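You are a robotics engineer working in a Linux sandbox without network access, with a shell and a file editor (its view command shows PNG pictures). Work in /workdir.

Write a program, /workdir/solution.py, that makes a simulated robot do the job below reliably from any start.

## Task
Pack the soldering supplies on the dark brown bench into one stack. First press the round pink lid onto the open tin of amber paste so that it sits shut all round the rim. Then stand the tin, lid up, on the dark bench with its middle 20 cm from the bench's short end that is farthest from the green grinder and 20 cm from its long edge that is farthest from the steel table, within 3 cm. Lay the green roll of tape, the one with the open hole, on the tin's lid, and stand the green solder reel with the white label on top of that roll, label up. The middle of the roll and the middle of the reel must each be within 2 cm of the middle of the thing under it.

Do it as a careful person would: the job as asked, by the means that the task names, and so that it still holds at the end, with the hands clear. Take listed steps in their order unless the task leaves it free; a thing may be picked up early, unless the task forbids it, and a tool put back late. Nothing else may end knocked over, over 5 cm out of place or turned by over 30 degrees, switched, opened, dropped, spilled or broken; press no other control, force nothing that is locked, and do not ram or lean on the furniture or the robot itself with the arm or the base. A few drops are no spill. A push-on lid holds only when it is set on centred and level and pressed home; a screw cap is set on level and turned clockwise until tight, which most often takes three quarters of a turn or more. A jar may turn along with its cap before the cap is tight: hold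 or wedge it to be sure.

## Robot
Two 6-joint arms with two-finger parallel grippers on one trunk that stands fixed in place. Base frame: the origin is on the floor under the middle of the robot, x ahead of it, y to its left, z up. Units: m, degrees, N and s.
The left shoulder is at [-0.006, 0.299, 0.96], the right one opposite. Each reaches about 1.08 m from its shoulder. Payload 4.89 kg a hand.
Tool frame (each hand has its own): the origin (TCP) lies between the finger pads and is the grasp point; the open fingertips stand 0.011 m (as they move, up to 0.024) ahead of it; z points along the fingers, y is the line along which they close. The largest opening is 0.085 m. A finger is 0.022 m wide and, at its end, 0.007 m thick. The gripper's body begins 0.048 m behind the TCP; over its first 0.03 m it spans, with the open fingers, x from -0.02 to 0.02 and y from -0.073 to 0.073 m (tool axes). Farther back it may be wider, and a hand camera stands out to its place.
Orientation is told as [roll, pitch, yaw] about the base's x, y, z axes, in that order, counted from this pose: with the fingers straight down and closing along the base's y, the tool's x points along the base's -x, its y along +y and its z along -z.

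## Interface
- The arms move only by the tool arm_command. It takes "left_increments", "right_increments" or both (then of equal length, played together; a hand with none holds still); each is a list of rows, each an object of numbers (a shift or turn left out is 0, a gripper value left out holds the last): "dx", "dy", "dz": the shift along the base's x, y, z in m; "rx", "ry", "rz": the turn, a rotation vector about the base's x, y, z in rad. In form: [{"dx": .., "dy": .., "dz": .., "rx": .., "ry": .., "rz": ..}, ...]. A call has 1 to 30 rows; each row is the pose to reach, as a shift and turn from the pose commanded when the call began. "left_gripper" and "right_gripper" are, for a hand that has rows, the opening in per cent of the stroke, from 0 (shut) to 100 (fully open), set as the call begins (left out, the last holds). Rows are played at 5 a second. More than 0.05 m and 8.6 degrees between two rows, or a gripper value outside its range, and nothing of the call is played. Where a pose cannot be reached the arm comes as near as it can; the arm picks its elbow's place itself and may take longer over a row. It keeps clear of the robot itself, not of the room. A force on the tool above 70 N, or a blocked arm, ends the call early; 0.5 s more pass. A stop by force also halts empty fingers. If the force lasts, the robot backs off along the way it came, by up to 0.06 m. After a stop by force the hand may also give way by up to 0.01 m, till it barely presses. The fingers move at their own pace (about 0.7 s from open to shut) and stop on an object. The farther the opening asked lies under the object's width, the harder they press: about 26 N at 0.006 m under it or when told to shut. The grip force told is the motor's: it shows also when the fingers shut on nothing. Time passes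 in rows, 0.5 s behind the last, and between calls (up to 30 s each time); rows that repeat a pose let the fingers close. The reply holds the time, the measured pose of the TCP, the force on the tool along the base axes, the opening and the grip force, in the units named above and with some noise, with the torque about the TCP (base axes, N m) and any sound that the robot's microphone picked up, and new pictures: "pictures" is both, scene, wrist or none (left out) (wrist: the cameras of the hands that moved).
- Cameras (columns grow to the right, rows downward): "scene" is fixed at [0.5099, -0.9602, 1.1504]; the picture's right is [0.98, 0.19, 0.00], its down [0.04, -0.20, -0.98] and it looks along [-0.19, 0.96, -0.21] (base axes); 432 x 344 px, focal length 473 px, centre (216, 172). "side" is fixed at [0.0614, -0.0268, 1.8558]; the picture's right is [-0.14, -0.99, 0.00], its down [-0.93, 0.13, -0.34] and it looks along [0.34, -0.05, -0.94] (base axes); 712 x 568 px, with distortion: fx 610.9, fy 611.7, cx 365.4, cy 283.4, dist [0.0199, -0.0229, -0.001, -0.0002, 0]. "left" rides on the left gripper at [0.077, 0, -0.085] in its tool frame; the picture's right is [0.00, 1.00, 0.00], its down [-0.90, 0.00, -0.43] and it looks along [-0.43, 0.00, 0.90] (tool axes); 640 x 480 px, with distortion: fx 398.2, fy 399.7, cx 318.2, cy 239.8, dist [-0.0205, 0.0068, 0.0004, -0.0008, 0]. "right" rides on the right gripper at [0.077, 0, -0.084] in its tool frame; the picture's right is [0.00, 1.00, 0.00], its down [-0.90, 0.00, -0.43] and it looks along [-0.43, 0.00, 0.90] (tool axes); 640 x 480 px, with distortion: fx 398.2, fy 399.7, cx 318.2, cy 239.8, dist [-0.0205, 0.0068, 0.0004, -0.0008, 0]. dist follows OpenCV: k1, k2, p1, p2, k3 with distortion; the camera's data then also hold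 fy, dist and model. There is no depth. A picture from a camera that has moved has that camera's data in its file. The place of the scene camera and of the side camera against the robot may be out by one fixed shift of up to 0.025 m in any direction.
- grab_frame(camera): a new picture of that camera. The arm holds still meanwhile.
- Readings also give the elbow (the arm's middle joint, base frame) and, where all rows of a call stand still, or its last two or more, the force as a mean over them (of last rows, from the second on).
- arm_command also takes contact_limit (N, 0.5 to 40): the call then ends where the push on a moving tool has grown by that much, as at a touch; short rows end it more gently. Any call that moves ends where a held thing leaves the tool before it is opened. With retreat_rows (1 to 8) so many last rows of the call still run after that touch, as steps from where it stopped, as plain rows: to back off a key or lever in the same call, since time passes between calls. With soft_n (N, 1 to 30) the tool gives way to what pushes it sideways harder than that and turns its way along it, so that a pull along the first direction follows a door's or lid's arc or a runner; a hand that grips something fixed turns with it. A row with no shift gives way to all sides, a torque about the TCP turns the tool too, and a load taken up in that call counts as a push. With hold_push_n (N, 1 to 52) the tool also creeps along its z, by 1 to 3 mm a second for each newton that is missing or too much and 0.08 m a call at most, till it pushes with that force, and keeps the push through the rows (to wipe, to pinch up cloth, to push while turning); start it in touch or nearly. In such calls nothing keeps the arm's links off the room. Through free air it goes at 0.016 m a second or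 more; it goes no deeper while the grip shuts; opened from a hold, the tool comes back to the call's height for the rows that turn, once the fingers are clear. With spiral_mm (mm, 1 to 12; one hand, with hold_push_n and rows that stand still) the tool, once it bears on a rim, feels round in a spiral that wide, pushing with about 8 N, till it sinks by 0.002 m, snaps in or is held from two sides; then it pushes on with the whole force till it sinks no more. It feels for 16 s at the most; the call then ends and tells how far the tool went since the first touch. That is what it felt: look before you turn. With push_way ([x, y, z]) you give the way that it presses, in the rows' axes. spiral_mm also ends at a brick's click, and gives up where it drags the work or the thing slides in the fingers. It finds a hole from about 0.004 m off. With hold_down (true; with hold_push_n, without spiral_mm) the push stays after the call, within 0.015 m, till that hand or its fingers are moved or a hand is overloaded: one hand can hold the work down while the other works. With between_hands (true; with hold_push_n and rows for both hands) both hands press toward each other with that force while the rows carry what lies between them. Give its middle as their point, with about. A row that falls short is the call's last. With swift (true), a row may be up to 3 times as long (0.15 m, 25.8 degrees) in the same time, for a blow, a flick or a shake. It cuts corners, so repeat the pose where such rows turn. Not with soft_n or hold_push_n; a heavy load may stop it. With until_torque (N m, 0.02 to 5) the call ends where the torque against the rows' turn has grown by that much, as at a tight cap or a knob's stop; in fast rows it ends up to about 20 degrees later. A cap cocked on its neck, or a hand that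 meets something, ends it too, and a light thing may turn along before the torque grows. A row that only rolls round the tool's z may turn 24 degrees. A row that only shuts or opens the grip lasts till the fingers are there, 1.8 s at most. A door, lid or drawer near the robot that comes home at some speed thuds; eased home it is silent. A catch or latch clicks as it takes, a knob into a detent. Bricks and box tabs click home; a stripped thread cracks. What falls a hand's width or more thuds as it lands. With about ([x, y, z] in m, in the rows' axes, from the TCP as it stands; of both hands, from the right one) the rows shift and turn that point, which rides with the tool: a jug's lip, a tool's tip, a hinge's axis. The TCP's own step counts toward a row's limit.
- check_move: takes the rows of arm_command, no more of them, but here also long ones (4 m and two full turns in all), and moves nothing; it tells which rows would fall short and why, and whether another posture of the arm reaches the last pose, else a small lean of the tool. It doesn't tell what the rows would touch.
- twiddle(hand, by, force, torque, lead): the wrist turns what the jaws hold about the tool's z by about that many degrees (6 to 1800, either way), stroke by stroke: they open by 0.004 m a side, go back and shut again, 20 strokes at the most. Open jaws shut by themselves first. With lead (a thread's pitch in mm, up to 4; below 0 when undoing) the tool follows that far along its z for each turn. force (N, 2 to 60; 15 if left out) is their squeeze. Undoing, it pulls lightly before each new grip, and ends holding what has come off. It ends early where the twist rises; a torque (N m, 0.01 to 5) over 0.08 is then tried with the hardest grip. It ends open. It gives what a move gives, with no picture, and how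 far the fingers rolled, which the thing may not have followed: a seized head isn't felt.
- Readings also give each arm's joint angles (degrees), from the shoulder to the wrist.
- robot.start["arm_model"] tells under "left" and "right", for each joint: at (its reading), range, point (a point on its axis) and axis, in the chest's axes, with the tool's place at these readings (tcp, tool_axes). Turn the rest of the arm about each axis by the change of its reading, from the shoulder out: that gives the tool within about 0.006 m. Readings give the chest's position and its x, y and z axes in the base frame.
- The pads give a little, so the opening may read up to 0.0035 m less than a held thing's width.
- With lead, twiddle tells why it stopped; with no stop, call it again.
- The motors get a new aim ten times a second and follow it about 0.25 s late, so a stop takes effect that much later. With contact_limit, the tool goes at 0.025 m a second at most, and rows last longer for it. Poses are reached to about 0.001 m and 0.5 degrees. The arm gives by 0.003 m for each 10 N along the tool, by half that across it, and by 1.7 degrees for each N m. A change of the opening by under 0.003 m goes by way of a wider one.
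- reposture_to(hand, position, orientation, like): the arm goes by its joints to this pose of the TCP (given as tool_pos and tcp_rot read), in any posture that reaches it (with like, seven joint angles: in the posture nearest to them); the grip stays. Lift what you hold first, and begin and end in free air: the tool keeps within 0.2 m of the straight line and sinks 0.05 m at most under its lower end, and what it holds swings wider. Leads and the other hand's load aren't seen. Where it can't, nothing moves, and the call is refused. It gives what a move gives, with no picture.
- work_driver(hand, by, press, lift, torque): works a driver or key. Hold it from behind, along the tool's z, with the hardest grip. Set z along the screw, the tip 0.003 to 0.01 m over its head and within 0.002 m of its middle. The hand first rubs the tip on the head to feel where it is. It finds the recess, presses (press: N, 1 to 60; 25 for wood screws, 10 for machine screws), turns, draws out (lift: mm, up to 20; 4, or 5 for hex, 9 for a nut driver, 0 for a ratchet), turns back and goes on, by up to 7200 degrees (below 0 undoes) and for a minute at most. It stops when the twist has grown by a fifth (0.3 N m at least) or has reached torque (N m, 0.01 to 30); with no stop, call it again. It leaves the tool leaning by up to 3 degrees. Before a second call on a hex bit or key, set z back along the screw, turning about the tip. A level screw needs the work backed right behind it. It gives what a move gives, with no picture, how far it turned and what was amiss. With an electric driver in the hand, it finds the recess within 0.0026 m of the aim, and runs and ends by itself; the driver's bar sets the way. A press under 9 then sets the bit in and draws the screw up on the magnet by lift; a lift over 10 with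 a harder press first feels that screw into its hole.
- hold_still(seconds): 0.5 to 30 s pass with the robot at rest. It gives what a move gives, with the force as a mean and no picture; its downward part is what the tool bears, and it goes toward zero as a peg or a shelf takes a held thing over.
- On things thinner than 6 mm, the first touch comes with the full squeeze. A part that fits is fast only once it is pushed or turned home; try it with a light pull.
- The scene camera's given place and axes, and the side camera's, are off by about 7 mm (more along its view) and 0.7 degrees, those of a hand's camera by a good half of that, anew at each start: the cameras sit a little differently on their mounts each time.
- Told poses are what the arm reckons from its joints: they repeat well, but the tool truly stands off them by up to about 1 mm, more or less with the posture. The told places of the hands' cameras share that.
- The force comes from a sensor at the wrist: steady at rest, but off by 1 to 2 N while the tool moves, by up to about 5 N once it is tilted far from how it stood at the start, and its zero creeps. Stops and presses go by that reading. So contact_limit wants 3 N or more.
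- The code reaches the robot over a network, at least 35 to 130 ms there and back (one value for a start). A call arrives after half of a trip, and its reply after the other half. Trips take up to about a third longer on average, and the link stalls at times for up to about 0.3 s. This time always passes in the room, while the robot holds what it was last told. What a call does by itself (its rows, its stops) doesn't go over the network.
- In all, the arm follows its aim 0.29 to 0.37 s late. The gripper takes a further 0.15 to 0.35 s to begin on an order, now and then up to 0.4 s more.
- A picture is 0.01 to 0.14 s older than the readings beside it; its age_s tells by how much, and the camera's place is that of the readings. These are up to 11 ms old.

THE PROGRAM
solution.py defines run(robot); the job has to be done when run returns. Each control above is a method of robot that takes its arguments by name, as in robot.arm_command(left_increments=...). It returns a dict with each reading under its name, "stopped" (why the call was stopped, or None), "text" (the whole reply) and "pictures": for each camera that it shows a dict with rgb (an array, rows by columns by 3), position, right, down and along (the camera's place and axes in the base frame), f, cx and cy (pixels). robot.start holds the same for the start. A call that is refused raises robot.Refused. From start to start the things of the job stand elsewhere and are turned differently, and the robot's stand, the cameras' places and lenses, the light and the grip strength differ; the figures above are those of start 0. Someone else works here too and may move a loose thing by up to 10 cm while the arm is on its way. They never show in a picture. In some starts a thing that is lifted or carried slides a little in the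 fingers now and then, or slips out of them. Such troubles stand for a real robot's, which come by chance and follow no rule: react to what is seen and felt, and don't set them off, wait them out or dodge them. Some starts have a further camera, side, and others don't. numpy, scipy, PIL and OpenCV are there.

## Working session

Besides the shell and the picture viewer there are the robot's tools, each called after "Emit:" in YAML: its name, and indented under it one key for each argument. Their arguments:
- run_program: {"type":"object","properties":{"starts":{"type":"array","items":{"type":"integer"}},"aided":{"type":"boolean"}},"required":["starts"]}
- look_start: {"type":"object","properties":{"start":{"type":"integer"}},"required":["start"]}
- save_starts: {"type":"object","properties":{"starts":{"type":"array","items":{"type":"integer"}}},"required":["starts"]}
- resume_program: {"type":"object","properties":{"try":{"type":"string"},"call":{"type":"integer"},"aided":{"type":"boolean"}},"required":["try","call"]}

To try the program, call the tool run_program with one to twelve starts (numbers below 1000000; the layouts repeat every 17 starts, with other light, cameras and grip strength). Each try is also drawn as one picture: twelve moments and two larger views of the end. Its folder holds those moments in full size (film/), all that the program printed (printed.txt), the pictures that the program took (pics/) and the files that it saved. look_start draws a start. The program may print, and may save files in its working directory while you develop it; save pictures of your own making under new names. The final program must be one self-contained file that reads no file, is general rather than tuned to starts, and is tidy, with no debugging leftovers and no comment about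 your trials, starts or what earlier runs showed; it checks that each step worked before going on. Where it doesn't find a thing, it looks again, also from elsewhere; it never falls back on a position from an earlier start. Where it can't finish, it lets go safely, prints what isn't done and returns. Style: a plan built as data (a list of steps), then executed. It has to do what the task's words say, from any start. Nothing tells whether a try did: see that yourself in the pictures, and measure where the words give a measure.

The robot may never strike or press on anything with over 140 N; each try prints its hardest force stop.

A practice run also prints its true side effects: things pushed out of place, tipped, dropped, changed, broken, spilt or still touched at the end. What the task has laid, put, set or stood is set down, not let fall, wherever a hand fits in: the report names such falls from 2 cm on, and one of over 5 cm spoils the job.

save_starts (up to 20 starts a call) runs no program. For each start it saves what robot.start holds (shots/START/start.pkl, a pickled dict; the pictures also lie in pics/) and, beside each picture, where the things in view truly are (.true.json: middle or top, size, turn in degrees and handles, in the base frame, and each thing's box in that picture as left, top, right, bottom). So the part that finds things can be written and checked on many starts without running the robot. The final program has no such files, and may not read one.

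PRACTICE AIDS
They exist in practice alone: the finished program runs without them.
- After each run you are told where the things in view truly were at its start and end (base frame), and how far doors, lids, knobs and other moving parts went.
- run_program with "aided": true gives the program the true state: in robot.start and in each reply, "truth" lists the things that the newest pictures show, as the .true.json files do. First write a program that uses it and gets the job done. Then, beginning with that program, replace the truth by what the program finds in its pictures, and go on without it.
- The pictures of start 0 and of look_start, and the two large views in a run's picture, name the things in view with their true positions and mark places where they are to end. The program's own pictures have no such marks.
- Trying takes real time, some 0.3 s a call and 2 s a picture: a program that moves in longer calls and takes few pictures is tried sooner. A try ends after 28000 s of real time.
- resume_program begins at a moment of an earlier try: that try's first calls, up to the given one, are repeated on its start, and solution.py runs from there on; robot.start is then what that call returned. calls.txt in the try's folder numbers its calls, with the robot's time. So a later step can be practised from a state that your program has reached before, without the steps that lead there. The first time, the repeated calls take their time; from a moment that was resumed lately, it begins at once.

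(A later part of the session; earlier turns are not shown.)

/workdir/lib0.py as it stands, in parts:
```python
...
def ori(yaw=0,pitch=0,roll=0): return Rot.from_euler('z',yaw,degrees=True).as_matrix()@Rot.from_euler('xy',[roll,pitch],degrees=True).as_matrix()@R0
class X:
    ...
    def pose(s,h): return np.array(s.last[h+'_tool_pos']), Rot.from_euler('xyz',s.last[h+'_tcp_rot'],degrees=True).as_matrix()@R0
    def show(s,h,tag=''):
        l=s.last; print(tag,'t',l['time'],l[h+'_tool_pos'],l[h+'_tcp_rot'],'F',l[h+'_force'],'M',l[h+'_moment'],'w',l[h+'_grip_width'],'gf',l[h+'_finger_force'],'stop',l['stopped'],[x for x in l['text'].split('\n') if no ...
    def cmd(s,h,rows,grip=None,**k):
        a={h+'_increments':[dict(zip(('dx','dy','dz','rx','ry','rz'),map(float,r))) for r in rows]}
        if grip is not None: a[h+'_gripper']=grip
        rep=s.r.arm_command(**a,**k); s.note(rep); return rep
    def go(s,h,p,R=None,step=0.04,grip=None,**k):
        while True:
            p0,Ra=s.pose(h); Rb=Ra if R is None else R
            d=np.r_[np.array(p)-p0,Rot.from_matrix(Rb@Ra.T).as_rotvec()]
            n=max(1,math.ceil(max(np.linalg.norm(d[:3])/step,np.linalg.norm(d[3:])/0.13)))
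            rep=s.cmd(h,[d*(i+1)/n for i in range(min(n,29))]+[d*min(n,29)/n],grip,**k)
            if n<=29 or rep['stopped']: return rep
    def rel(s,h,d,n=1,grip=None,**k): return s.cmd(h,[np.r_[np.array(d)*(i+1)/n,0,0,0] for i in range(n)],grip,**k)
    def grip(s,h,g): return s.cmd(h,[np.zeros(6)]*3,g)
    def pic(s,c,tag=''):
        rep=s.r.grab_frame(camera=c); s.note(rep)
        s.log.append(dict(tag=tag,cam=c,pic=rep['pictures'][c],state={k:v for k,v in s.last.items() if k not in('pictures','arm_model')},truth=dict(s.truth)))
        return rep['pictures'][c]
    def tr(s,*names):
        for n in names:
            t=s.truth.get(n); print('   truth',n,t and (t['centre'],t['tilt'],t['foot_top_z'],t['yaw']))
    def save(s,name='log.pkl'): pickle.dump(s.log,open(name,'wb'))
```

```bash
cd /workdir; cat runs/004_start0/printed.txt | sed 's/stopped in row \([0-9]*\).*got/CONTACT \1/'
```

```text
OFFSET 0.008
touch t 48.0 [0.4305, -0.2288, 0.8768] [0.1, 0.0, -0.1] F [0.8, -0.5, 0.5] M [0.07, 0.09, 0.01] w 0.0 gf 21.0 stop CONTACT 5 []
   truth flux tin lid ([0.299, -0.03, 0.842], 0, [0.84, 0.844], 91.0)
   truth flux tin ([0.429, -0.229, 0.894], 7, [0.877, 0.91], 142.0)
ftouch t 58.4 [0.4312, -0.2287, 0.8803] [0.2, 0.0, -0.2] F [-0.2, -0.5, 0.8] M [0.07, -0.02, -0.01] w 0.0 gf 17.6 stop None []
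press t 61.1 [0.4314, -0.2288, 0.8768] [0.1, -0.1, -0.2] F [-7.8, -2.7, 36.0] M [0.0, 0.28, -0.01] w 0.0 gf 15.8 stop None []
   truth flux tin lid ([0.299, -0.03, 0.842], 0, [0.84, 0.844], 91.0)
   truth flux tin ([0.439, -0.232, 0.85], 0, [0.84, 0.86], 147.0)
   truth flux tin lid ([0.299, -0.03, 0.842], 0, [0.84, 0.844], 91.0)
   truth flux tin ([0.439, -0.232, 0.85], 0, [0.84, 0.86], 147.0)
regrip t 69.4 [0.4311, -0.2298, 0.8766] [0.0, -0.1, 0.1] F [-0.4, 0.5, 8.9] M [-0.08, 0.0, 0.01] w 0.0 gf 16.3 stop None []
   truth flux tin lid ([0.299, -0.03, 0.842], 0, [0.84, 0.844], 91.0)
   truth flux tin ([0.439, -0.232, 0.85], 0, [0.84, 0.86], 148.0)
OFFSET 0.006
touch t 74.3 [0.4288, -0.2292, 0.8768] [0.0, 0.0, 0.1] F [0.4, -0.6, 0.7] M [0.09, 0.05, 0.02] w 0.0 gf 16.2 stop CONTACT 5 []
   truth flux tin lid ([0.299, -0.03, 0.842], 0, [0.84, 0.844], 91.0)
   truth flux tin ([0.431, -0.229, 0.894], 6, [0.879, 0.91], 141.0)
ftouch t 85.0 [0.4292, -0.2283, 0.8805] [0.0, 0.0, 0.1] F [0.1, -1.1, 0.3] M [0.18, 0.01, 0.01] w 0.0 gf 17.5 stop None []
press t 87.7 [0.4293, -0.2281, 0.8766] [0.0, -0.1, 0.1] F [-7.1, -2.5, 32.9] M [-0.01, 0.21, 0.01] w 0.0 gf 15.6 stop None []
   truth flux tin lid ([0.299, -0.03, 0.842], 0, [0.84, 0.844], 91.0)
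   truth flux tin ([0.424, -0.227, 0.85], 0, [0.84, 0.86], 141.0)
   truth flux tin lid ([0.299, -0.03, 0.842], 0, [0.84, 0.844], 91.0)
   truth flux tin ([0.424, -0.227, 0.85], 0, [0.84, 0.86], 141.0)
regrip t 95.9 [0.4309, -0.2299, 0.8835] [-0.4, -0.5, 0.0] F [0.1, -5.7, 23.7] M [-0.02, 0.05, 0.02] w 0.0 gf 16.1 stop None []
   truth flux tin lid ([0.299, -0.03, 0.842], 0, [0.84, 0.844], 91.0)
   truth flux tin ([0.425, -0.197, 0.85], 0, [0.84, 0.86], 140.0)
OFFSET 0.0045
touch t 100.7 [0.4274, -0.229, 0.8838] [-0.1, 0.1, 0.0] F [0.0, -0.5, 2.2] M [0.11, -0.05, 0.0] w 0.0 gf 20.9 stop CONTACT 3 []
   truth flux tin lid ([0.299, -0.03, 0.842], 0, [0.84, 0.844], 91.0)
   truth flux tin ([0.425, -0.207, 0.85], 0, [0.84, 0.86], 140.0)
ftouch t 110.9 [0.4276, -0.229, 0.8804] [0.0, -0.2, 0.0] F [0.0, -0.5, 0.9] M [0.08, 0.03, 0.0] w 0.0 gf 21.4 stop None []
press t 113.7 [0.4281, -0.2289, 0.8766] [0.0, -0.2, 0.0] F [-7.0, -2.4, 32.8] M [-0.01, 0.28, 0.02] w 0.0 gf 16.5 stop None []
   truth flux tin lid ([0.299, -0.03, 0.842], 0, [0.84, 0.844], 91.0)
   truth flux tin ([0.426, -0.207, 0.85], 0, [0.84, 0.86], 140.0)
   truth flux tin lid ([0.299, -0.03, 0.842], 0, [0.84, 0.844], 91.0)
   truth flux tin ([0.426, -0.207, 0.85], 0, [0.84, 0.86], 140.0)
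regrip t 121.7 [0.4278, -0.2289, 0.8771] [0.0, 0.0, 0.1] F [-1.0, -0.9, 6.3] M [0.0, -0.03, 0.05] w 0.0053 gf 24.0 stop None []
   truth flux tin lid ([0.299, -0.03, 0.842], 0, [0.84, 0.844], 91.0)
   truth flux tin ([0.427, -0.194, 0.863], 0, [0.852, 0.873], 139.0)
OFFSET 0.003
touch t 126.6 [0.4259, -0.2296, 0.8771] [0.1, 0.0, 0.0] F [-0.2, -0.9, 0.9] M [0.15, -0.07, -0.01] w 0.0053 gf 24.4 stop CONTACT 4 []
   truth flux tin lid ([0.299, -0.03, 0.842], 0, [0.84, 0.844], 91.0)
   truth flux tin ([0.425, -0.194, 0.85], 0, [0.84, 0.86], 139.0)
ftouch t 136.8 [0.4258, -0.2294, 0.8839] [0.1, 0.0, 0.0] F [-0.2, -0.1, 0.7] M [0.03, -0.05, 0.0] w 0.0 gf 15.9 stop CONTACT 13 []
press t 139.5 [0.427, -0.2292, 0.8832] [0.0, -0.2, 0.1] F [-6.3, -2.9, 34.8] M [0.11, 0.14, 0.02] w 0.0 gf 16.1 stop None []
   truth flux tin lid ([0.299, -0.03, 0.842], 0, [0.84, 0.844], 91.0)
   truth flux tin ([0.426, -0.194, 0.85], 0, [0.84, 0.86], 139.0)
   truth flux tin lid ([0.299, -0.03, 0.842], 0, [0.84, 0.844], 91.0)
   truth flux tin ([0.426, -0.194, 0.85], 0, [0.84, 0.86], 139.0)
regrip t 146.9 [0.4268, -0.2292, 0.8773] [-0.2, 0.2, 0.0] F [-0.4, 0.6, 7.4] M [-0.1, -0.02, 0.01] w 0.0056 gf 24.1 stop None []
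   truth flux tin lid ([0.299, -0.03, 0.842], 0, [0.84, 0.844], 91.0)
   truth flux tin ([0.425, -0.194, 0.862], 0, [0.852, 0.872], 141.0)
OFFSET 0.002
touch t 151.8 [0.4248, -0.2286, 0.8773] [-0.4, 0.2, 0.0] F [0.2, 0.1, 0.7] M [-0.01, 0.03, -0.01] w 0.0056 gf 24.4 stop CONTACT 4 []
   truth flux tin lid ([0.299, -0.03, 0.842], 0, [0.84, 0.844], 91.0)
   truth flux tin ([0.424, -0.192, 0.85], 0, [0.84, 0.86], 141.0)
ftouch t 161.8 [0.4254, -0.2297, 0.8839] [0.2, -0.2, 0.0] F [0.7, -0.5, 1.3] M [0.08, 0.1, 0.0] w 0.0 gf 20.9 stop CONTACT 13 []
press t 164.5 [0.4261, -0.2295, 0.8833] [0.3, -0.5, 0.0] F [-4.7, -2.2, 35.2] M [0.05, 0.2, 0.01] w 0.0 gf 15.8 stop None []
   truth flux tin lid ([0.299, -0.03, 0.842], 0, [0.84, 0.844], 91.0)
   truth flux tin ([0.425, -0.192, 0.85], 1, [0.84, 0.861], 141.0)
   truth flux tin lid ([0.299, -0.03, 0.842], 0, [0.84, 0.844], 91.0)
   truth flux tin ([0.425, -0.192, 0.85], 0, [0.84, 0.86], 141.0)
regrip t 172.1 [0.4252, -0.2285, 0.8773] [-0.1, -0.1, -0.1] F [0.1, -1.1, 8.6] M [0.16, 0.2, 0.03] w 0.0056 gf 24.3 stop None []
   truth flux tin lid ([0.299, -0.03, 0.842], 0, [0.84, 0.844], 91.0)
   truth flux tin ([0.426, -0.194, 0.862], 0, [0.852, 0.872], 143.0)
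```

View /workdir/runs/004_start0/film.png

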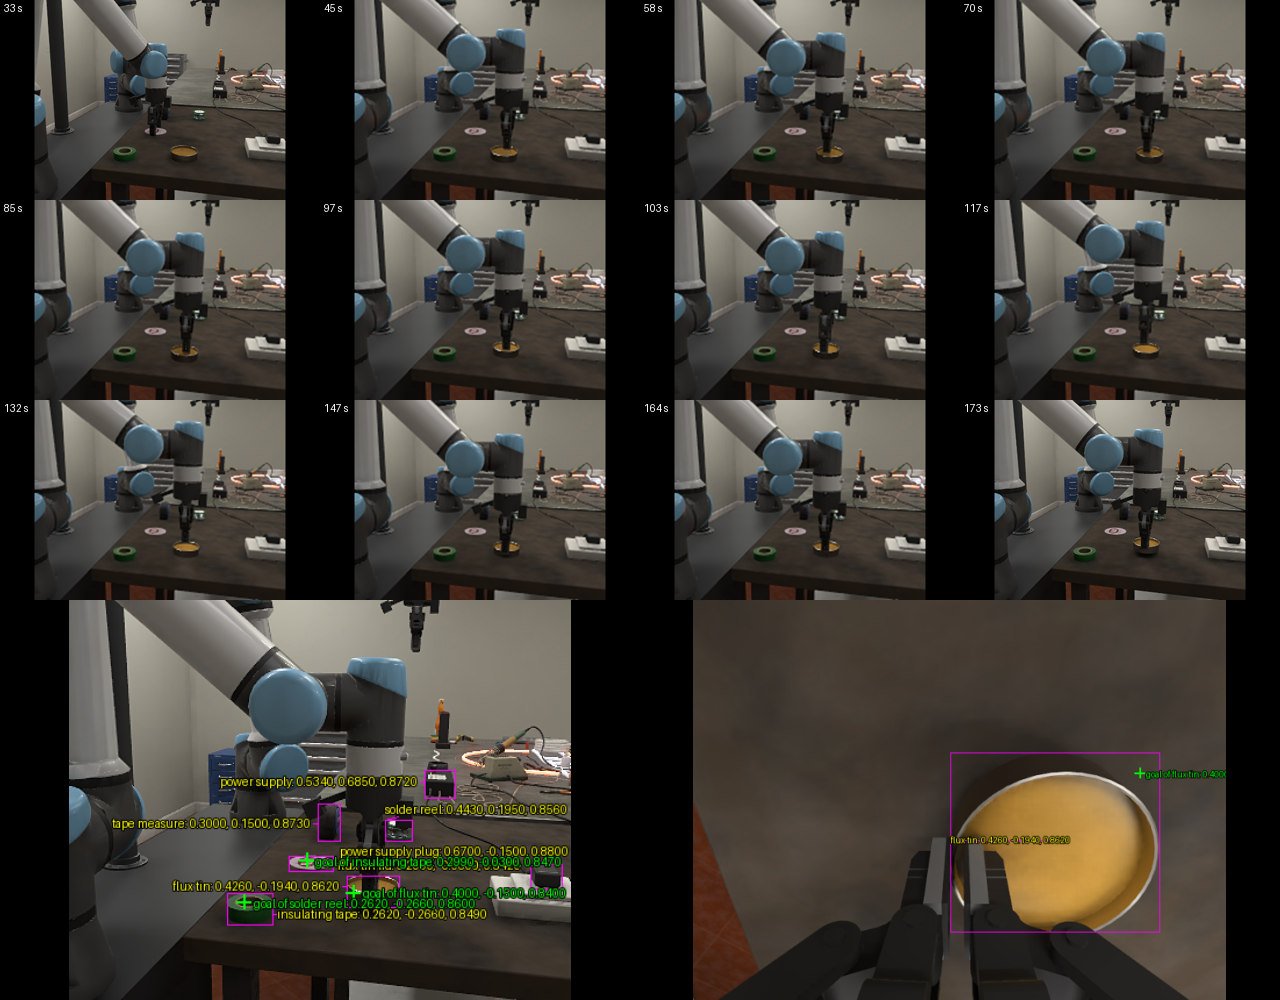

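```bash
cd /workdir; ls runs/004_start0/pics runs/004_start0/film runs/003_start0/pics| tr '\n' ' '; head -36 runs/004_start0/calls.txt | tr '\n' ';'
```

```text
runs/003_start0/pics: 034_right.json 034_right.png 036_right.json 036_right.png 038_right.json 038_right.png 042_right.json 042_right.png 044_right.json 044_right.png 046_right.json 046_right.png 049_right.json 049_right.png 051_right.json 051_right.png 053_right.json 053_right.png 055_right.json 055_right.png 058_right.json 058_right.png 060_right.json 060_right.png 062_right.json 062_right.png 064_right.json 064_right.png 067_right.json 067_right.png 068_scene.json 068_scene.png  runs/004_start0/film: 00_33s.png 01_45s.png 02_58s.png 03_70s.png 04_85s.png 05_97s.png 06_103s.png 07_117s.png 08_132s.png 09_147s.png 10_164s.png 11_173s.png  runs/004_start0/pics: 040_right.json 040_right.png 048_right.json 048_right.png 054_right.json 054_right.png 058_right.json 058_right.png 063_right.json 063_right.png 070_right.json 070_right.png 076_right.json 076_right.png 080_right.json 080_right.png 085_right.json 085_right.png 092_right.json 092_right.png 098_right.json 098_right.png 102_right.json 102_right.png 106_right.json 106_right.png 113_right.json 113_right.png 120_right.json 120_right.png 123_right.json 123_right.png 128_right.json 128_right.png 135_right.json 135_right.png 141_right.json 141_right.png 144_right.json 144_right.png 149_right.json 149_right.png 1 3.7 s arm_command;2 6.7 s arm_command;3 6.7 s grab_frame;4 8.9 s arm_command;5 8.9 s grab_frame;6 11.9 s arm_command;7 11.9 s grab_frame;8 15.1 s arm_command;9 15.1 s grab_frame;10 16.5 s arm_command;11 16.5 s grab_frame;12 21.9 s arm_command;13 21.9 s grab_frame;14 23.5 s arm_command;15 23.6 s grab_frame;16 26.7 s arm_command;17 26.8 s grab_frame;18 28.1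 s arm_command;19 29.2 s arm_command;20 29.3 s grab_frame;21 33.4 s arm_command;22 33.5 s grab_frame;23 34.5 s hold_still;24 35.5 s arm_command;25 37.8 s arm_command;26 38.9 s hold_still;27 39.0 s grab_frame;28 41.4 s arm_command;29 41.5 s grab_frame;30 43.8 s arm_command;31 43.9 s grab_frame;32 45.2 s arm_command;33 46.3 s arm_command;34 48.0 s arm_command;35 50.1 s arm_command;36 51.2 s arm_command;
```

```bash
cd /workdir; sed -i "s/'stop',l\['stopped'\]/'stop',(l['stopped'] or '')[:70]/" lib0.py; cat > e4.py <<'E'
def run(robot):
    x=X(robot); h='right'
    for up in (0.003,0.002,0.001,0.002,0.003,0.004,0.005):
        print('UP',up)
        x.cmd(h,[[0,0,up,0,0,0]]*2); x.show(h,'up')
        x.grip(h,0); x.show(h,'grip')
        x.rel(h,[0,0,0.08],4); x.show(h,'lift'); x.pic(h,'lift'); x.tr('flux tin lid')
        if x.last[h+'_grip_width']>0.07:
            x.rel(h,[0,0,-0.072],6); x.rel(h,[0,0,-0.012],8,contact_limit=3); x.show(h,'down'); x.grip(h,100)
        else:
            x.grip(h,100); x.pic(h,'lost'); c=x.truth['flux tin lid']['centre']; x.go(h,[c[0],c[1],0.87],ori(0)); x.go(h,[c[0],c[1],0.86],ori(0))
        x.rel(h,[0,0,-0.012],12,contact_limit=4); x.show(h,'touch')
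    x.save()
E
cat lib0.py e4.py > solution.py
```

```text
(no output)
```

Emit:
resume_program:
  try: "002_start0"
  call: 23
  aided: true

```text
start 0: the program ran to its end; ended at 125 s after 58 calls; force stops 0; side effects: none; picture: runs/005_start0/film.png
truly, at the start (base frame, m): flux tin middle [0.423, -0.229, 0.85], turned 147.0 degrees; side bench top [0.4, -0.02, 0.84], turned 90.0 degrees; insulating tape middle [0.262, -0.266, 0.849], turned 57.0 degrees; flux tin lid middle [0.3, -0.03, 0.842], turned 90.0 degrees; solder reel middle [0.443, 0.195, 0.856], turned 90.0 degrees; tape measure middle [0.3, 0.15, 0.873], turned 90.0 degrees; power supply cord middle [0.587, 0.227, 0.852]; power supply plug middle [0.67, -0.15, 0.88], turned -180.0 degrees; soldering station plug middle [0.81, -0.15, 0.88], turned 180.0 degrees
truly, at the end (base frame, m): flux tin middle [0.423, -0.229, 0.85], turned 147.0 degrees; side bench top [0.4, -0.02, 0.84], turned 90.0 degrees; insulating tape middle [0.262, -0.266, 0.849], turned 57.0 degrees; flux tin lid middle [0.299, -0.029, 0.842], turned 90.0 degrees; solder reel middle [0.443, 0.195, 0.856], turned 90.0 degrees; tape measure middle [0.3, 0.15, 0.873], turned 90.0 degrees; power supply cord middle [0.587, 0.227, 0.852]; power supply plug middle [0.67, -0.15, 0.88], turned -180.0 degrees; power supply switch middle [0.516, 0.727, 0.898], turned to 12.0 degrees (shut -12.0, open 12.0); power supply middle [0.534, 0.685, 0.872], turned 90.0 degrees; dimmer knob middle [0.518, 0.765, 0.902], turned to 270.0 degrees (shut 0.0, open 270.0)
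truly, parts that move: power supply switch turns from -12 (shut) to 12 (open) degrees: 12 at the start, 12 to 12 on the way, 12 at the end; dimmer knob turns from 0 (shut) to 270 (open) degrees: 270 at the start, 270 to 270 on the way, 270 at the end
.02] w 0.0794 gf 25.4 stop stopped in row 7 (right hand): the force on the tool changed by as muc []
touch t 83.2 [0.3005, -0.0304, 0.8509] [0.0, 0.0, -0.1] F [0.2, 0.0, 1.1] M [0.02, 0.03, 0.0] w 0.0851 gf 0.1 stop stopped in row 5 (right hand): the force on the tool changed by as muc []
UP 0.003
up t 84.3 [0.3004, -0.0304, 0.854] [0.1, 0.0, -0.1] F [0.4, -0.9, 0.4] M [0.14, 0.05, 0.0] w 0.0851 gf 0.0 stop  []
grip t 86.0 [0.3004, -0.0304, 0.8542] [0.1, 0.0, -0.1] F [-0.2, -0.8, 0.0] M [0.13, -0.05, 0.0] w 0.0794 gf 26.0 stop  []
lift t 87.5 [0.2999, -0.0302, 0.9342] [0.0, 0.0, -0.1] F [0.0, 0.1, 0.2] M [-0.02, -0.02, 0.0] w 0.0794 gf 26.7 stop  []
   truth flux tin lid ([0.3, -0.03, 0.922], 0, [0.92, 0.924], 90.0)
down t 91.6 [0.2996, -0.03, 0.8543] [0.1, 0.0, -0.1] F [0.3, -0.3, 1.1] M [0.08, 0.05, 0.0] w 0.0794 gf 25.2 stop stopped in row 8 (right hand): the force on the tool changed by as muc []
touch t 95.0 [0.2997, -0.0298, 0.8509] [0.1, 0.0, -0.1] F [0.3, -1.4, 0.7] M [0.19, 0.07, 0.02] w 0.0851 gf 0.1 stop stopped in row 6 (right hand): the force on the tool changed by as muc []
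UP 0.004
up t 96.2 [0.2998, -0.0299, 0.8549] [0.1, 0.0, -0.1] F [0.2, -0.5, 0.3] M [0.07, 0.04, -0.01] w 0.0851 gf 0.1 stop  []
grip t 100.0 [0.3021, -0.0281, 0.8678] [0.3, -0.3, -0.1] F [-1.1, -1.5, 34.1] M [-0.04, 0.05, -0.03] w 0.0073 gf 9.0 stop  []
lift t 101.2 [0.3002, -0.0302, 0.8829] [-0.2, 0.3, -0.1] F [0.7, 0.7, 0.6] M [-0.1, 0.06, 0.0] w 0.0 gf 0.1 stop stopped in row 4 (right hand): the held thing left the tool; the comma []
   truth flux tin lid ([0.299, -0.03, 0.842], 0, [0.84, 0.844], 90.0)
touch t 108.8 [0.2984, -0.0298, 0.8508] [0.0, -0.2, 0.0] F [0.6, -0.1, 0.6] M [0.04, 0.11, 0.0] w 0.0851 gf 0.1 stop stopped in row 11 (right hand): the force on the tool changed by as mu []
UP 0.005
up t 109.9 [0.2986, -0.0299, 0.8551] [0.0, -0.3, 0.0] F [0.3, -0.4, 0.7] M [0.05, 0.04, -0.01] w 0.0851 gf 0.1 stop  []
grip t 116.0 [0.3002, -0.0285, 0.8672] [0.5, -0.5, 0.0] F [-0.1, -1.7, 28.3] M [0.03, 0.12, 0.0] w 0.0 gf 8.8 stop  []
lift t 117.2 [0.299, -0.0294, 0.8798] [0.2, -0.2, 0.0] F [0.2, -0.1, 0.9] M [0.02, 0.05, 0.0] w 0.0 gf 0.0 stop stopped in row 3 (right hand): the held thing left the tool; the comma []
   truth flux tin lid ([0.299, -0.029, 0.842], 0, [0.84, 0.844], 90.0)
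touch t 124.9 [0.2989, -0.029, 0.851] [0.0, 0.2, 0.0] F [0.5, -0.6, 1.8] M [0.05, 0.07, 0.0] w 0.0851 gf 0.6 stop stopped in row 12 (right hand): the force on the tool changed by as mu []
```

```bash
cd /workdir; cat runs/005_start0/printed.txt | cut -c1-220 | head -32
```

```text
UP 0.003
up t 35.7 [0.3001, -0.0301, 0.8541] [-0.2, -0.3, -0.1] F [0.3, -0.4, 0.3] M [0.07, 0.03, 0.01] w 0.0851 gf 0.1 stop  []
grip t 38.0 [0.3, -0.03, 0.8544] [-0.2, -0.1, -0.1] F [0.2, -0.1, 0.6] M [0.04, 0.02, -0.01] w 0.0794 gf 25.7 stop  []
lift t 39.5 [0.2999, -0.03, 0.9338] [-0.2, -0.1, -0.1] F [0.6, -0.1, -0.1] M [0.02, 0.09, -0.02] w 0.0794 gf 26.0 stop  []
   truth flux tin lid ([0.3, -0.03, 0.922], 0, [0.92, 0.924], 90.0)
down t 43.6 [0.3, -0.03, 0.8543] [-0.1, -0.1, -0.1] F [0.0, 0.0, 1.5] M [0.0, -0.01, -0.01] w 0.0794 gf 26.2 stop stopped in row 7 (right hand): the force on the tool changed by as muc []
touch t 47.0 [0.2997, -0.0301, 0.851] [-0.1, -0.1, -0.1] F [0.0, -0.1, 0.9] M [0.01, -0.01, 0.01] w 0.0851 gf 0.0 stop stopped in row 7 (right hand): the force on the tool changed by as muc []
UP 0.002
up t 48.1 [0.2998, -0.0301, 0.8529] [-0.2, -0.1, -0.1] F [0.1, -1.1, 0.3] M [0.18, 0.03, -0.02] w 0.0851 gf 0.0 stop  []
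grip t 50.4 [0.2999, -0.0303, 0.8536] [0.0, -0.1, -0.1] F [-0.3, -0.4, 2.8] M [0.03, 0.05, 0.0] w 0.0794 gf 25.7 stop  []
lift t 52.0 [0.2997, -0.0304, 0.9326] [0.0, -0.1, -0.1] F [-0.3, -0.3, 0.1] M [0.04, -0.05, -0.02] w 0.0794 gf 25.8 stop  []
   truth flux tin lid ([0.3, -0.031, 0.921], 0, [0.919, 0.923], 90.0)
down t 56.0 [0.2998, -0.0301, 0.8537] [0.0, -0.1, -0.1] F [0.9, -0.9, 0.7] M [0.15, 0.15, 0.02] w 0.0794 gf 26.1 stop stopped in row 7 (right hand): the force on the tool changed by as muc []
touch t 59.1 [0.2998, -0.0301, 0.8508] [0.0, -0.1, -0.1] F [1.0, -0.2, 1.0] M [0.04, 0.13, -0.02] w 0.0851 gf 0.0 stop stopped in row 5 (right hand): the force on the tool changed by as muc []
UP 0.001
up t 60.2 [0.2999, -0.0303, 0.8517] [0.0, -0.1, -0.1] F [-0.1, -0.2, 0.9] M [0.04, -0.01, -0.02] w 0.0851 gf 0.0 stop  []
grip t 62.5 [0.2999, -0.0299, 0.8533] [0.0, 0.0, -0.1] F [-0.1, -1.4, 5.9] M [0.03, 0.13, -0.01] w 0.0794 gf 25.7 stop  []
lift t 64.1 [0.2993, -0.0302, 0.9314] [0.0, 0.0, -0.1] F [0.8, -0.3, 0.1] M [0.04, 0.15, -0.02] w 0.0794 gf 26.1 stop  []
   truth flux tin lid ([0.299, -0.03, 0.92], 0, [0.918, 0.922], 90.0)
down t 67.9 [0.3003, -0.0298, 0.8536] [0.0, 0.0, -0.1] F [-0.2, 0.5, 1.9] M [-0.06, -0.04, 0.01] w 0.0794 gf 25.3 stop stopped in row 6 (right hand): the force on the tool changed by as muc []
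touch t 71.5 [0.3002, -0.0301, 0.8509] [0.0, 0.0, -0.1] F [0.6, 0.3, 1.6] M [-0.03, 0.06, 0.02] w 0.0851 gf 0.1 stop stopped in row 6 (right hand): the force on the tool changed by as muc []
UP 0.002
up t 72.6 [0.3002, -0.03, 0.8527] [0.0, 0.0, -0.1] F [-0.4, -0.5, 0.8] M [0.06, -0.06, 0.0] w 0.0851 gf 0.0 stop  []
grip t 74.3 [0.3002, -0.03, 0.8536] [0.0, 0.0, -0.1] F [-0.6, -0.6, 3.4] M [0.02, -0.02, 0.01] w 0.0794 gf 25.1 stop  []
lift t 75.8 [0.3, -0.03, 0.9331] [0.0, 0.0, -0.1] F [0.1, 0.2, 0.6] M [-0.02, 0.05, -0.01] w 0.0794 gf 25.7 stop  []
   truth flux tin lid ([0.3, -0.03, 0.921], 0, [0.919, 0.923], 90.0)
down t 79.8 [0.3005, -0.0302, 0.8535] [0.1, 0.0, -0.1] F [0.0, -0.2, 0.6] M [0.1, 0.0, 0.02] w 0.0794 gf 25.4 stop stopped in row 7 (right hand): the force on the tool changed by as muc []
touch t 83.2 [0.3005, -0.0304, 0.8509] [0.0, 0.0, -0.1] F [0.2, 0.0, 1.1] M [0.02, 0.03, 0.0] w 0.0851 gf 0.1 stop stopped in row 5 (right hand): the force on the tool changed by as muc []
UP 0.003
up t 84.3 [0.3004, -0.0304, 0.854] [0.1, 0.0, -0.1] F [0.4, -0.9, 0.4] M [0.14, 0.05, 0.0] w 0.0851 gf 0.0 stop  []
grip t 86.0 [0.3004, -0.0304, 0.8542] [0.1, 0.0, -0.1] F [-0.2, -0.8, 0.0] M [0.13, -0.05, 0.0] w 0.0794 gf 26.0 stop  []
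lift t 87.5 [0.2999, -0.0302, 0.9342] [0.0, 0.0, -0.1] F [0.0, 0.1, 0.2] M [-0.02, -0.02, 0.0] w 0.0794 gf 26.7 stop  []
```

```bash
cd /workdir; cat > e3.py <<'E'
def run(robot):
    x=X(robot); h='right'
    x.cmd(h,[[0,0,0.0015,0,0,0]]*2); x.grip(h,84); x.show(h,'grip'); x.rel(h,[0,0,0.06],4); x.show(h,'lift')
    tin=np.array([0.423,-0.229,0.85])
    for off in (0.008,0.006,0.0045,0.003,0.002):
        if x.last[h+'_grip_width']<0.077: print('not held'); break
        print('OFFSET',off)
        c=tin+[off,0,0]
        x.go(h,[c[0],c[1],0.90],ori(0)); x.go(h,[c[0],c[1],0.879],ori(0))
        x.rel(h,[0,0,-0.01],10,contact_limit=3); x.show(h,'touch')
        x.grip(h,100); x.rel(h,[0,0,0.03],2); x.pic(h,f'laid{off}'); x.tr('flux tin lid','flux tin')
        x.grip(h,0); x.go(h,[c[0],c[1],0.895],ori(0))
        x.rel(h,[0,0,-0.015],15,contact_limit=3); x.show(h,'ftouch')
        rep=x.cmd(h,[[0]*6]*10,hold_push_n=35); x.show(h,'press'); x.pic(h,'pressed'); x.tr('flux tin lid','flux tin')
        snap='snap' in rep['text']
        x.go(h,[c[0],c[1],0.92],ori(0)); x.grip(h,100); x.pic(h,'after'); x.tr('flux tin lid','flux tin')
        if snap: break
        c=np.array(x.truth['flux tin lid']['centre']); tin=np.array(x.truth['flux tin']['centre'])
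        x.go(h,[c[0],c[1],0.8735],ori(0),step=0.01); x.grip(h,84); x.show(h,'regrip'); x.rel(h,[0,0,0.015],2); x.pic(h,'regrip'); x.tr('flux tin lid','flux tin')
    x.save()
E
cat lib0.py e3.py > solution.py
```

```text
(no output)
```

Emit:
resume_program:
  try: "002_start0"
  call: 23
  aided: true

```text
start 0: the program ran to its end; ended at 70 s after 21 calls; force stops 0; side effects: none; picture: runs/006_start0/film.png
truly, at the start (base frame, m): flux tin middle [0.423, -0.229, 0.85], turned 147.0 degrees; side bench top [0.4, -0.02, 0.84], turned 90.0 degrees; insulating tape middle [0.262, -0.266, 0.849], turned 57.0 degrees; flux tin lid middle [0.3, -0.03, 0.842], turned 90.0 degrees; solder reel middle [0.443, 0.195, 0.856], turned 90.0 degrees; tape measure middle [0.3, 0.15, 0.873], turned 90.0 degrees; power supply cord middle [0.587, 0.227, 0.852]; power supply plug middle [0.67, -0.15, 0.88], turned -180.0 degrees; soldering station plug middle [0.81, -0.15, 0.88], turned 180.0 degrees
truly, at the end (base frame, m): flux tin middle [0.423, -0.229, 0.85], turned 147.0 degrees; side bench top [0.4, -0.02, 0.84], turned 90.0 degrees; insulating tape middle [0.262, -0.266, 0.849], turned 57.0 degrees; flux tin lid middle [0.307, -0.044, 0.842], turned 90.0 degrees; solder reel middle [0.443, 0.195, 0.856], turned 90.0 degrees; tape measure middle [0.3, 0.15, 0.873], turned 90.0 degrees; power supply plug middle [0.67, -0.15, 0.88], turned -180.0 degrees; power supply cord middle [0.587, 0.227, 0.852]; power supply switch middle [0.516, 0.727, 0.898], turned to 12.0 degrees (shut -12.0, open 12.0); power supply middle [0.534, 0.685, 0.872], turned 90.0 degrees; dimmer knob middle [0.518, 0.765, 0.902], turned to 270.0 degrees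 (shut 0.0, open 270.0)
truly, parts that move: power supply switch turns from -12 (shut) to 12 (open) degrees: 12 at the start, 12 to 12 on the way, 12 at the end; dimmer knob turns from 0 (shut) to 270 (open) degrees: 270 at the start, 270 to 270 on the way, 270 at the end
grip t 38.0 [0.3003, -0.0297, 0.8535] [0.0, 0.2, -0.1] F [-0.5, -0.6, 3.4] M [0.02, -0.02, -0.02] w 0.0794 gf 25.8 stop  []
lift t 39.5 [0.3003, -0.0305, 0.9123] [0.0, 0.2, -0.1] F [0.5, -0.3, -0.1] M [0.04, 0.08, -0.02] w 0.0794 gf 25.2 stop  []
OFFSET 0.008
touch t 44.5 [0.4294, -0.2282, 0.8756] [0.1, -0.1, 0.0] F [0.4, 0.2, 1.4] M [-0.06, 0.04, 0.01] w 0.0711 gf 0.0 stop stopped in row 6 (right hand): the force on the tool changed by as muc []
   truth flux tin lid ([0.307, -0.044, 0.842], 0, [0.84, 0.844], 90.0)
   truth flux tin ([0.423, -0.229, 0.85], 0, [0.84, 0.86], 147.0)
ftouch t 54.7 [0.4314, -0.2289, 0.88] [0.1, -0.1, 0.0] F [0.2, -0.9, 0.9] M [0.13, 0.04, 0.01] w 0.0 gf 20.0 stop  []
press t 57.4 [0.4315, -0.2288, 0.8766] [0.0, -0.1, 0.0] F [-7.2, -3.0, 35.3] M [0.06, 0.37, -0.02] w 0.0 gf 16.1 stop  []
   truth flux tin lid ([0.307, -0.044, 0.842], 0, [0.84, 0.844], 90.0)
   truth flux tin ([0.423, -0.229, 0.85], 0, [0.84, 0.86], 147.0)
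   truth flux tin lid ([0.307, -0.044, 0.842], 0, [0.84, 0.844], 90.0)
   truth flux tin ([0.423, -0.229, 0.85], 0, [0.84, 0.86], 147.0)
regrip t 68.7 [0.3075, -0.0444, 0.8734] [-0.1, 0.0, 0.0] F [0.1, 0.3, 0.6] M [-0.05, -0.01, 0.01] w 0.0711 gf 0.1 stop  []
   truth flux tin lid ([0.307, -0.044, 0.842], 0, [0.84, 0.844], 90.0)
   truth flux tin ([0.423, -0.229, 0.85], 0, [0.84, 0.86], 147.0)
not held
```

```bash
cd /workdir; cat runs/006_start0/printed.txt | cut -c1-220 | head -40
```

```text
grip t 38.0 [0.3003, -0.0297, 0.8535] [0.0, 0.2, -0.1] F [-0.5, -0.6, 3.4] M [0.02, -0.02, -0.02] w 0.0794 gf 25.8 stop  []
lift t 39.5 [0.3003, -0.0305, 0.9123] [0.0, 0.2, -0.1] F [0.5, -0.3, -0.1] M [0.04, 0.08, -0.02] w 0.0794 gf 25.2 stop  []
OFFSET 0.008
touch t 44.5 [0.4294, -0.2282, 0.8756] [0.1, -0.1, 0.0] F [0.4, 0.2, 1.4] M [-0.06, 0.04, 0.01] w 0.0711 gf 0.0 stop stopped in row 6 (right hand): the force on the tool changed by as muc []
   truth flux tin lid ([0.307, -0.044, 0.842], 0, [0.84, 0.844], 90.0)
   truth flux tin ([0.423, -0.229, 0.85], 0, [0.84, 0.86], 147.0)
ftouch t 54.7 [0.4314, -0.2289, 0.88] [0.1, -0.1, 0.0] F [0.2, -0.9, 0.9] M [0.13, 0.04, 0.01] w 0.0 gf 20.0 stop  []
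press t 57.4 [0.4315, -0.2288, 0.8766] [0.0, -0.1, 0.0] F [-7.2, -3.0, 35.3] M [0.06, 0.37, -0.02] w 0.0 gf 16.1 stop  []
   truth flux tin lid ([0.307, -0.044, 0.842], 0, [0.84, 0.844], 90.0)
   truth flux tin ([0.423, -0.229, 0.85], 0, [0.84, 0.86], 147.0)
   truth flux tin lid ([0.307, -0.044, 0.842], 0, [0.84, 0.844], 90.0)
   truth flux tin ([0.423, -0.229, 0.85], 0, [0.84, 0.86], 147.0)
regrip t 68.7 [0.3075, -0.0444, 0.8734] [-0.1, 0.0, 0.0] F [0.1, 0.3, 0.6] M [-0.05, -0.01, 0.01] w 0.0711 gf 0.1 stop  []
   truth flux tin lid ([0.307, -0.044, 0.842], 0, [0.84, 0.844], 90.0)
   truth flux tin ([0.423, -0.229, 0.85], 0, [0.84, 0.86], 147.0)
not held
```

```bash
cd /workdir; cat > e5.py <<'E'
def run(robot):
    x=X(robot); h='right'
    spots=[np.array([0.45,-0.08]),np.array([0.3,-0.03])]
    k=0
    for i in range(8):
        print('CYCLE',i)
        x.cmd(h,[[0,0,0.0015,0,0,0]]*2); x.grip(h,84); x.show(h,'grip')
        x.rel(h,[0,0,0.03],3); x.show(h,'lift')
        ok=x.last[h+'_grip_width']>0.077 and not x.last['stopped']
        if ok:
            t=spots[k%2]; x.go(h,[t[0],t[1],0.883],ori(0),step=0.02); x.show(h,'carry')
            ok=x.last[h+'_grip_width']>0.077 and not x.last['stopped']
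        x.pic(h,'c'); x.tr('flux tin lid')
        if ok:
            k+=1; x.rel(h,[0,0,-0.024],3); x.rel(h,[0,0,-0.012],8,contact_limit=3); x.show(h,'down'); x.grip(h,100)
        else:
            print(x.last['stopped'])
            x.grip(h,100); x.pic(h,'lost'); c=x.truth['flux tin lid']['centre']; x.go(h,[c[0],c[1],0.87],ori(0)); x.go(h,[c[0],c[1],0.858],ori(0))
        x.rel(h,[0,0,-0.012],12,contact_limit=4)
    x.save()
E
cat lib0.py e5.py > solution.py
```

```text
(no output)
```

Emit:
resume_program:
  try: "002_start0"
  call: 23
  aided: true

```text
start 0: the program ran to its end; ended at 144 s after 72 calls; force stops 0; side effects: none; picture: runs/007_start0/film.png
truly, at the start (base frame, m): flux tin middle [0.423, -0.229, 0.85], turned 147.0 degrees; side bench top [0.4, -0.02, 0.84], turned 90.0 degrees; insulating tape middle [0.262, -0.266, 0.849], turned 57.0 degrees; flux tin lid middle [0.3, -0.03, 0.842], turned 90.0 degrees; solder reel middle [0.443, 0.195, 0.856], turned 90.0 degrees; tape measure middle [0.3, 0.15, 0.873], turned 90.0 degrees; power supply cord middle [0.587, 0.227, 0.852]; power supply plug middle [0.67, -0.15, 0.88], turned -180.0 degrees; soldering station plug middle [0.81, -0.15, 0.88], turned 180.0 degrees
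truly, at the end (base frame, m): flux tin middle [0.423, -0.229, 0.85], turned 147.0 degrees; side bench top [0.4, -0.02, 0.84], turned 90.0 degrees; insulating tape middle [0.262, -0.266, 0.849], turned 57.0 degrees; flux tin lid middle [0.45, -0.08, 0.842], turned 99.0 degrees; solder reel middle [0.443, 0.195, 0.856], turned 90.0 degrees; power supply plug middle [0.67, -0.15, 0.88], turned -180.0 degrees; tape measure middle [0.3, 0.15, 0.873], turned 90.0 degrees; power supply cord middle [0.587, 0.227, 0.852]; soldering station plug middle [0.81, -0.15, 0.88], turned 180.0 degrees; power supply switch middle [0.516, 0.727, 0.898], turned to 12.0 degrees (shut -12.0, open 12.0); power supply middle [0.534, 0.685, 0.872], turned 90.0 degrees; dimmer knob middle [0.518, 0.765, 0.902], turned to 270.0 degrees (shut 0.0, open 270.0)
truly, parts that move: power supply switch turns from -12 (shut) to 12 (open) degrees: 12 at the start, 12 to 12 on the way, 12 at the end; dimmer knob turns from 0 (shut) to 270 (open) degrees: 270 at the start, 270 to 270 on the way, 270 at the end
], 98.0)
down t 86.7 [0.3002, -0.0297, 0.8537] [0.0, 0.0, 0.0] F [0.4, 0.2, 0.9] M [-0.01, 0.05, 0.02] w 0.0788 gf 25.3 stop stopped in row 6 (right hand): the force on the tool changed by as muc []
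CYCLE 4
grip t 93.7 [0.3002, -0.0295, 0.8536] [0.0, 0.0, 0.0] F [-1.0, -1.1, 3.5] M [0.11, -0.05, 0.0] w 0.0788 gf 25.2 stop  []
lift t 95.0 [0.3, -0.0298, 0.8823] [0.0, 0.0, 0.0] F [0.5, -0.7, -0.1] M [0.09, 0.06, 0.01] w 0.0788 gf 25.1 stop  []
carry t 97.5 [0.4495, -0.0803, 0.8825] [0.0, 0.0, 0.0] F [-0.3, -0.5, 0.2] M [0.05, -0.03, 0.02] w 0.0788 gf 25.4 stop  []
   truth flux tin lid ([0.449, -0.08, 0.871], 0, [0.869, 0.873], 98.0)
down t 100.7 [0.4499, -0.08, 0.8536] [0.0, 0.0, 0.0] F [-0.7, -0.3, 0.6] M [0.05, -0.08, 0.0] w 0.0788 gf 25.3 stop stopped in row 6 (right hand): the force on the tool changed by as muc []
CYCLE 5
grip t 107.8 [0.4497, -0.0797, 0.8538] [0.0, 0.0, 0.0] F [-0.3, -0.9, 4.2] M [0.09, 0.06, 0.0] w 0.0788 gf 25.3 stop  []
lift t 109.6 [0.4495, -0.0803, 0.8819] [0.0, -0.1, 0.0] F [0.3, -0.6, 1.1] M [0.09, 0.05, 0.0] w 0.0717 gf 0.1 stop stopped in row 3 (right hand): the held thing left the tool; the comma []
   truth flux tin lid ([0.448, -0.08, 0.842], 0, [0.84, 0.844], 99.0)
None
CYCLE 6
grip t 119.8 [0.448, -0.08, 0.8539] [0.0, 0.0, 0.0] F [-0.1, -0.6, 3.2] M [0.03, 0.09, -0.02] w 0.0784 gf 25.3 stop  []
lift t 121.1 [0.4481, -0.08, 0.8824] [0.0, 0.3, 0.0] F [-0.2, -0.5, 0.1] M [0.06, -0.03, -0.01] w 0.0784 gf 25.2 stop  []
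carry t 123.6 [0.3003, -0.0297, 0.8831] [-0.1, 0.1, 0.0] F [0.6, -0.1, 0.4] M [0.04, 0.1, -0.02] w 0.0784 gf 24.9 stop  []
   truth flux tin lid ([0.3, -0.03, 0.871], 0, [0.869, 0.873], 99.0)
down t 126.7 [0.2998, -0.0306, 0.8538] [0.0, -0.3, -0.1] F [0.1, -0.8, 0.7] M [0.13, -0.02, -0.01] w 0.0784 gf 24.6 stop stopped in row 5 (right hand): the force on the tool changed by as muc []
CYCLE 7
grip t 133.6 [0.3003, -0.03, 0.8537] [0.0, -0.2, 0.0] F [0.2, -0.4, 3.7] M [0.03, 0.1, -0.02] w 0.0784 gf 25.4 stop  []
lift t 134.9 [0.3003, -0.0299, 0.8822] [0.0, -0.2, -0.1] F [-0.1, -0.5, 0.3] M [0.07, 0.01, -0.03] w 0.0784 gf 25.1 stop  []
carry t 137.4 [0.4502, -0.0805, 0.8829] [0.0, 0.0, 0.0] F [0.2, -1.0, 0.2] M [0.14, 0.07, 0.01] w 0.0784 gf 25.2 stop  []
   truth flux tin lid ([0.449, -0.08, 0.871], 0, [0.869, 0.873], 99.0)
down t 140.6 [0.4505, -0.0803, 0.8538] [0.0, 0.0, 0.0] F [0.0, -0.6, 1.1] M [0.08, -0.01, -0.01] w 0.0784 gf 25.4 stop stopped in row 6 (right hand): the force on the tool changed by as muc []
```

```bash
cd /workdir; cat runs/007_start0/printed.txt | cut -c1-220 | head -36
```

```text
CYCLE 0
grip t 38.0 [0.3003, -0.0297, 0.8535] [0.0, 0.2, -0.1] F [-0.5, -0.6, 3.4] M [0.02, -0.02, -0.02] w 0.0794 gf 25.8 stop  []
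lift t 39.3 [0.3001, -0.0302, 0.8822] [0.0, 0.2, -0.1] F [0.0, -0.1, -0.1] M [0.04, 0.03, -0.04] w 0.0794 gf 25.2 stop  []
carry t 41.8 [0.4498, -0.0802, 0.883] [-0.3, -0.2, -0.1] F [-0.2, -0.5, 0.5] M [0.06, -0.04, 0.0] w 0.0794 gf 25.2 stop  []
   truth flux tin lid ([0.45, -0.08, 0.871], 1, [0.869, 0.874], 90.0)
down t 45.0 [0.4502, -0.0801, 0.8538] [-0.2, -0.2, -0.1] F [0.6, -0.5, 0.9] M [0.07, 0.08, -0.01] w 0.0794 gf 25.4 stop stopped in row 6 (right hand): the force on the tool changed by as muc []
CYCLE 1
grip t 51.9 [0.4496, -0.0799, 0.8537] [0.0, -0.1, 0.0] F [-0.6, -0.6, 3.0] M [0.04, 0.04, 0.01] w 0.0794 gf 25.8 stop  []
lift t 53.2 [0.4495, -0.0798, 0.8823] [0.0, -0.2, 0.0] F [-0.1, -0.5, -0.1] M [0.07, 0.01, -0.03] w 0.0794 gf 25.5 stop  []
carry t 55.7 [0.3002, -0.03, 0.8829] [-0.2, 0.1, -0.1] F [0.9, -0.7, 0.8] M [0.1, 0.15, 0.02] w 0.0794 gf 25.7 stop  []
   truth flux tin lid ([0.3, -0.03, 0.871], 0, [0.869, 0.873], 90.0)
down t 58.9 [0.3005, -0.0299, 0.8538] [-0.2, 0.1, -0.1] F [0.6, -0.1, 0.8] M [0.01, 0.06, -0.01] w 0.0794 gf 25.6 stop stopped in row 6 (right hand): the force on the tool changed by as muc []
CYCLE 2
grip t 65.8 [0.3004, -0.03, 0.8535] [0.0, 0.0, -0.1] F [-0.4, 1.5, 2.6] M [-0.03, 0.05, 0.0] w 0.0794 gf 25.8 stop  []
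lift t 67.2 [0.3003, -0.0302, 0.882] [0.0, 0.1, 0.0] F [0.3, -0.3, -0.2] M [0.06, 0.03, -0.01] w 0.0794 gf 24.8 stop  []
carry t 69.7 [0.4502, -0.0795, 0.8828] [0.0, 0.0, 0.0] F [0.2, -0.3, 0.5] M [0.04, 0.04, -0.01] w 0.0788 gf 23.9 stop  []
   truth flux tin lid ([0.45, -0.08, 0.87], 0, [0.868, 0.872], 98.0)
down t 72.8 [0.4506, -0.0802, 0.8544] [0.0, 0.0, 0.0] F [-0.4, 0.0, 1.7] M [0.01, -0.08, 0.01] w 0.0788 gf 24.1 stop stopped in row 6 (right hand): the force on the tool changed by as muc []
CYCLE 3
grip t 79.7 [0.4502, -0.08, 0.8536] [0.0, 0.0, 0.0] F [-1.0, -0.6, 3.7] M [0.06, -0.03, -0.02] w 0.0788 gf 24.9 stop  []
lift t 81.0 [0.4501, -0.0803, 0.8822] [0.0, 0.0, 0.0] F [0.3, 0.8, 0.4] M [-0.13, 0.06, 0.01] w 0.0788 gf 25.3 stop  []
carry t 83.5 [0.3001, -0.0296, 0.8832] [0.0, 0.0, 0.0] F [-0.2, -0.3, 1.0] M [0.08, -0.02, -0.01] w 0.0788 gf 25.3 stop  []
   truth flux tin lid ([0.299, -0.03, 0.871], 0, [0.869, 0.873], 98.0)
down t 86.7 [0.3002, -0.0297, 0.8537] [0.0, 0.0, 0.0] F [0.4, 0.2, 0.9] M [-0.01, 0.05, 0.02] w 0.0788 gf 25.3 stop stopped in row 6 (right hand): the force on the tool changed by as muc []
CYCLE 4
grip t 93.7 [0.3002, -0.0295, 0.8536] [0.0, 0.0, 0.0] F [-1.0, -1.1, 3.5] M [0.11, -0.05, 0.0] w 0.0788 gf 25.2 stop  []
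lift t 95.0 [0.3, -0.0298, 0.8823] [0.0, 0.0, 0.0] F [0.5, -0.7, -0.1] M [0.09, 0.06, 0.01] w 0.0788 gf 25.1 stop  []
carry t 97.5 [0.4495, -0.0803, 0.8825] [0.0, 0.0, 0.0] F [-0.3, -0.5, 0.2] M [0.05, -0.03, 0.02] w 0.0788 gf 25.4 stop  []
   truth flux tin lid ([0.449, -0.08, 0.871], 0, [0.869, 0.873], 98.0)
down t 100.7 [0.4499, -0.08, 0.8536] [0.0, 0.0, 0.0] F [-0.7, -0.3, 0.6] M [0.05, -0.08, 0.0] w 0.0788 gf 25.3 stop stopped in row 6 (right hand): the force on the tool changed by as muc []
CYCLE 5
grip t 107.8 [0.4497, -0.0797, 0.8538] [0.0, 0.0, 0.0] F [-0.3, -0.9, 4.2] M [0.09, 0.06, 0.0] w 0.0788 gf 25.3 stop  []
lift t 109.6 [0.4495, -0.0803, 0.8819] [0.0, -0.1, 0.0] F [0.3, -0.6, 1.1] M [0.09, 0.05, 0.0] w 0.0717 gf 0.1 stop stopped in row 3 (right hand): the held thing left the tool; the comma []
   truth flux tin lid ([0.448, -0.08, 0.842], 0, [0.84, 0.844], 99.0)
None
CYCLE 6
```

```bash
cd /workdir; ls; ls runs; cat > e6.py <<'E'
def held(x,h): return x.last[h+'_grip_width']>0.076 and x.last[h+'_finger_force']>10
def pick_lid(x,h):
    x.go(h,x.pose(h)[0]*[1,1,0]+[0,0,0.93],ori(0),grip=100); x.pic(h,'find'); t=x.truth['flux tin lid']; c=t['centre']; x.tr('flux tin lid','flux tin')
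    if t['tilt']>3: raise SystemExit
    x.go(h,[c[0],c[1],0.93],ori(0)); x.go(h,[c[0],c[1],c[2]+0.022],ori(0),step=0.02)
    if c[2]<0.85:
        x.rel(h,[0,0,-0.018],12,contact_limit=4); x.cmd(h,[[0,0,0.0015,0,0,0]]*2)
    else: x.go(h,[c[0],c[1],c[2]+0.008],ori(0),step=0.005)
    x.grip(h,84); x.show(h,'grip'); return x.pose(h)[0][2]-c[2]
def run(robot):
    x=X(robot); h='right'
    for off in (0.008,0.006,0.0045,0.003,0.002):
        print('OFFSET',off)
        for k in range(4):
            dz=pick_lid(x,h)
            tin=np.array(x.truth['flux tin']['centre']); c=tin+[off,0,0]
            x.go(h,x.pose(h)[0]*[1,1,0]+[0,0,0.872+dz],ori(0),step=0.01)
            if held(x,h): x.go(h,[c[0],c[1],0.872+dz],ori(0),step=0.02)
            if held(x,h): x.rel(h,[0,0,-0.014],10,contact_limit=3)
            x.show(h,'touch')
            if held(x,h): break
        x.grip(h,100); x.rel(h,[0,0,0.03],2); x.pic(h,f'laid{off}'); x.tr('flux tin lid','flux tin')
        x.grip(h,0); x.go(h,[c[0],c[1],0.895],ori(0))
        x.rel(h,[0,0,-0.015],15,contact_limit=3); x.show(h,'ftouch')
        rep=x.cmd(h,[[0]*6]*10,hold_push_n=30); x.show(h,'press'); x.pic(h,'pressed'); x.tr('flux tin lid','flux tin')
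        snap='snap' in rep['text']
        x.go(h,[c[0],c[1],0.92],ori(0)); x.grip(h,100); x.pic(h,'after'); x.tr('flux tin lid','flux tin')
        if snap: break
    x.save()
E
cat lib0.py e6.py > solution.py
```

```text
e1.py
e2.py
e3.py
e4.py
e5.py
lib0.py
mont.py
pics
runs
shots
solution.py
start0
summ.py
v
002_start0
003_start0
004_start0
005_start0
006_start0
007_start0
```

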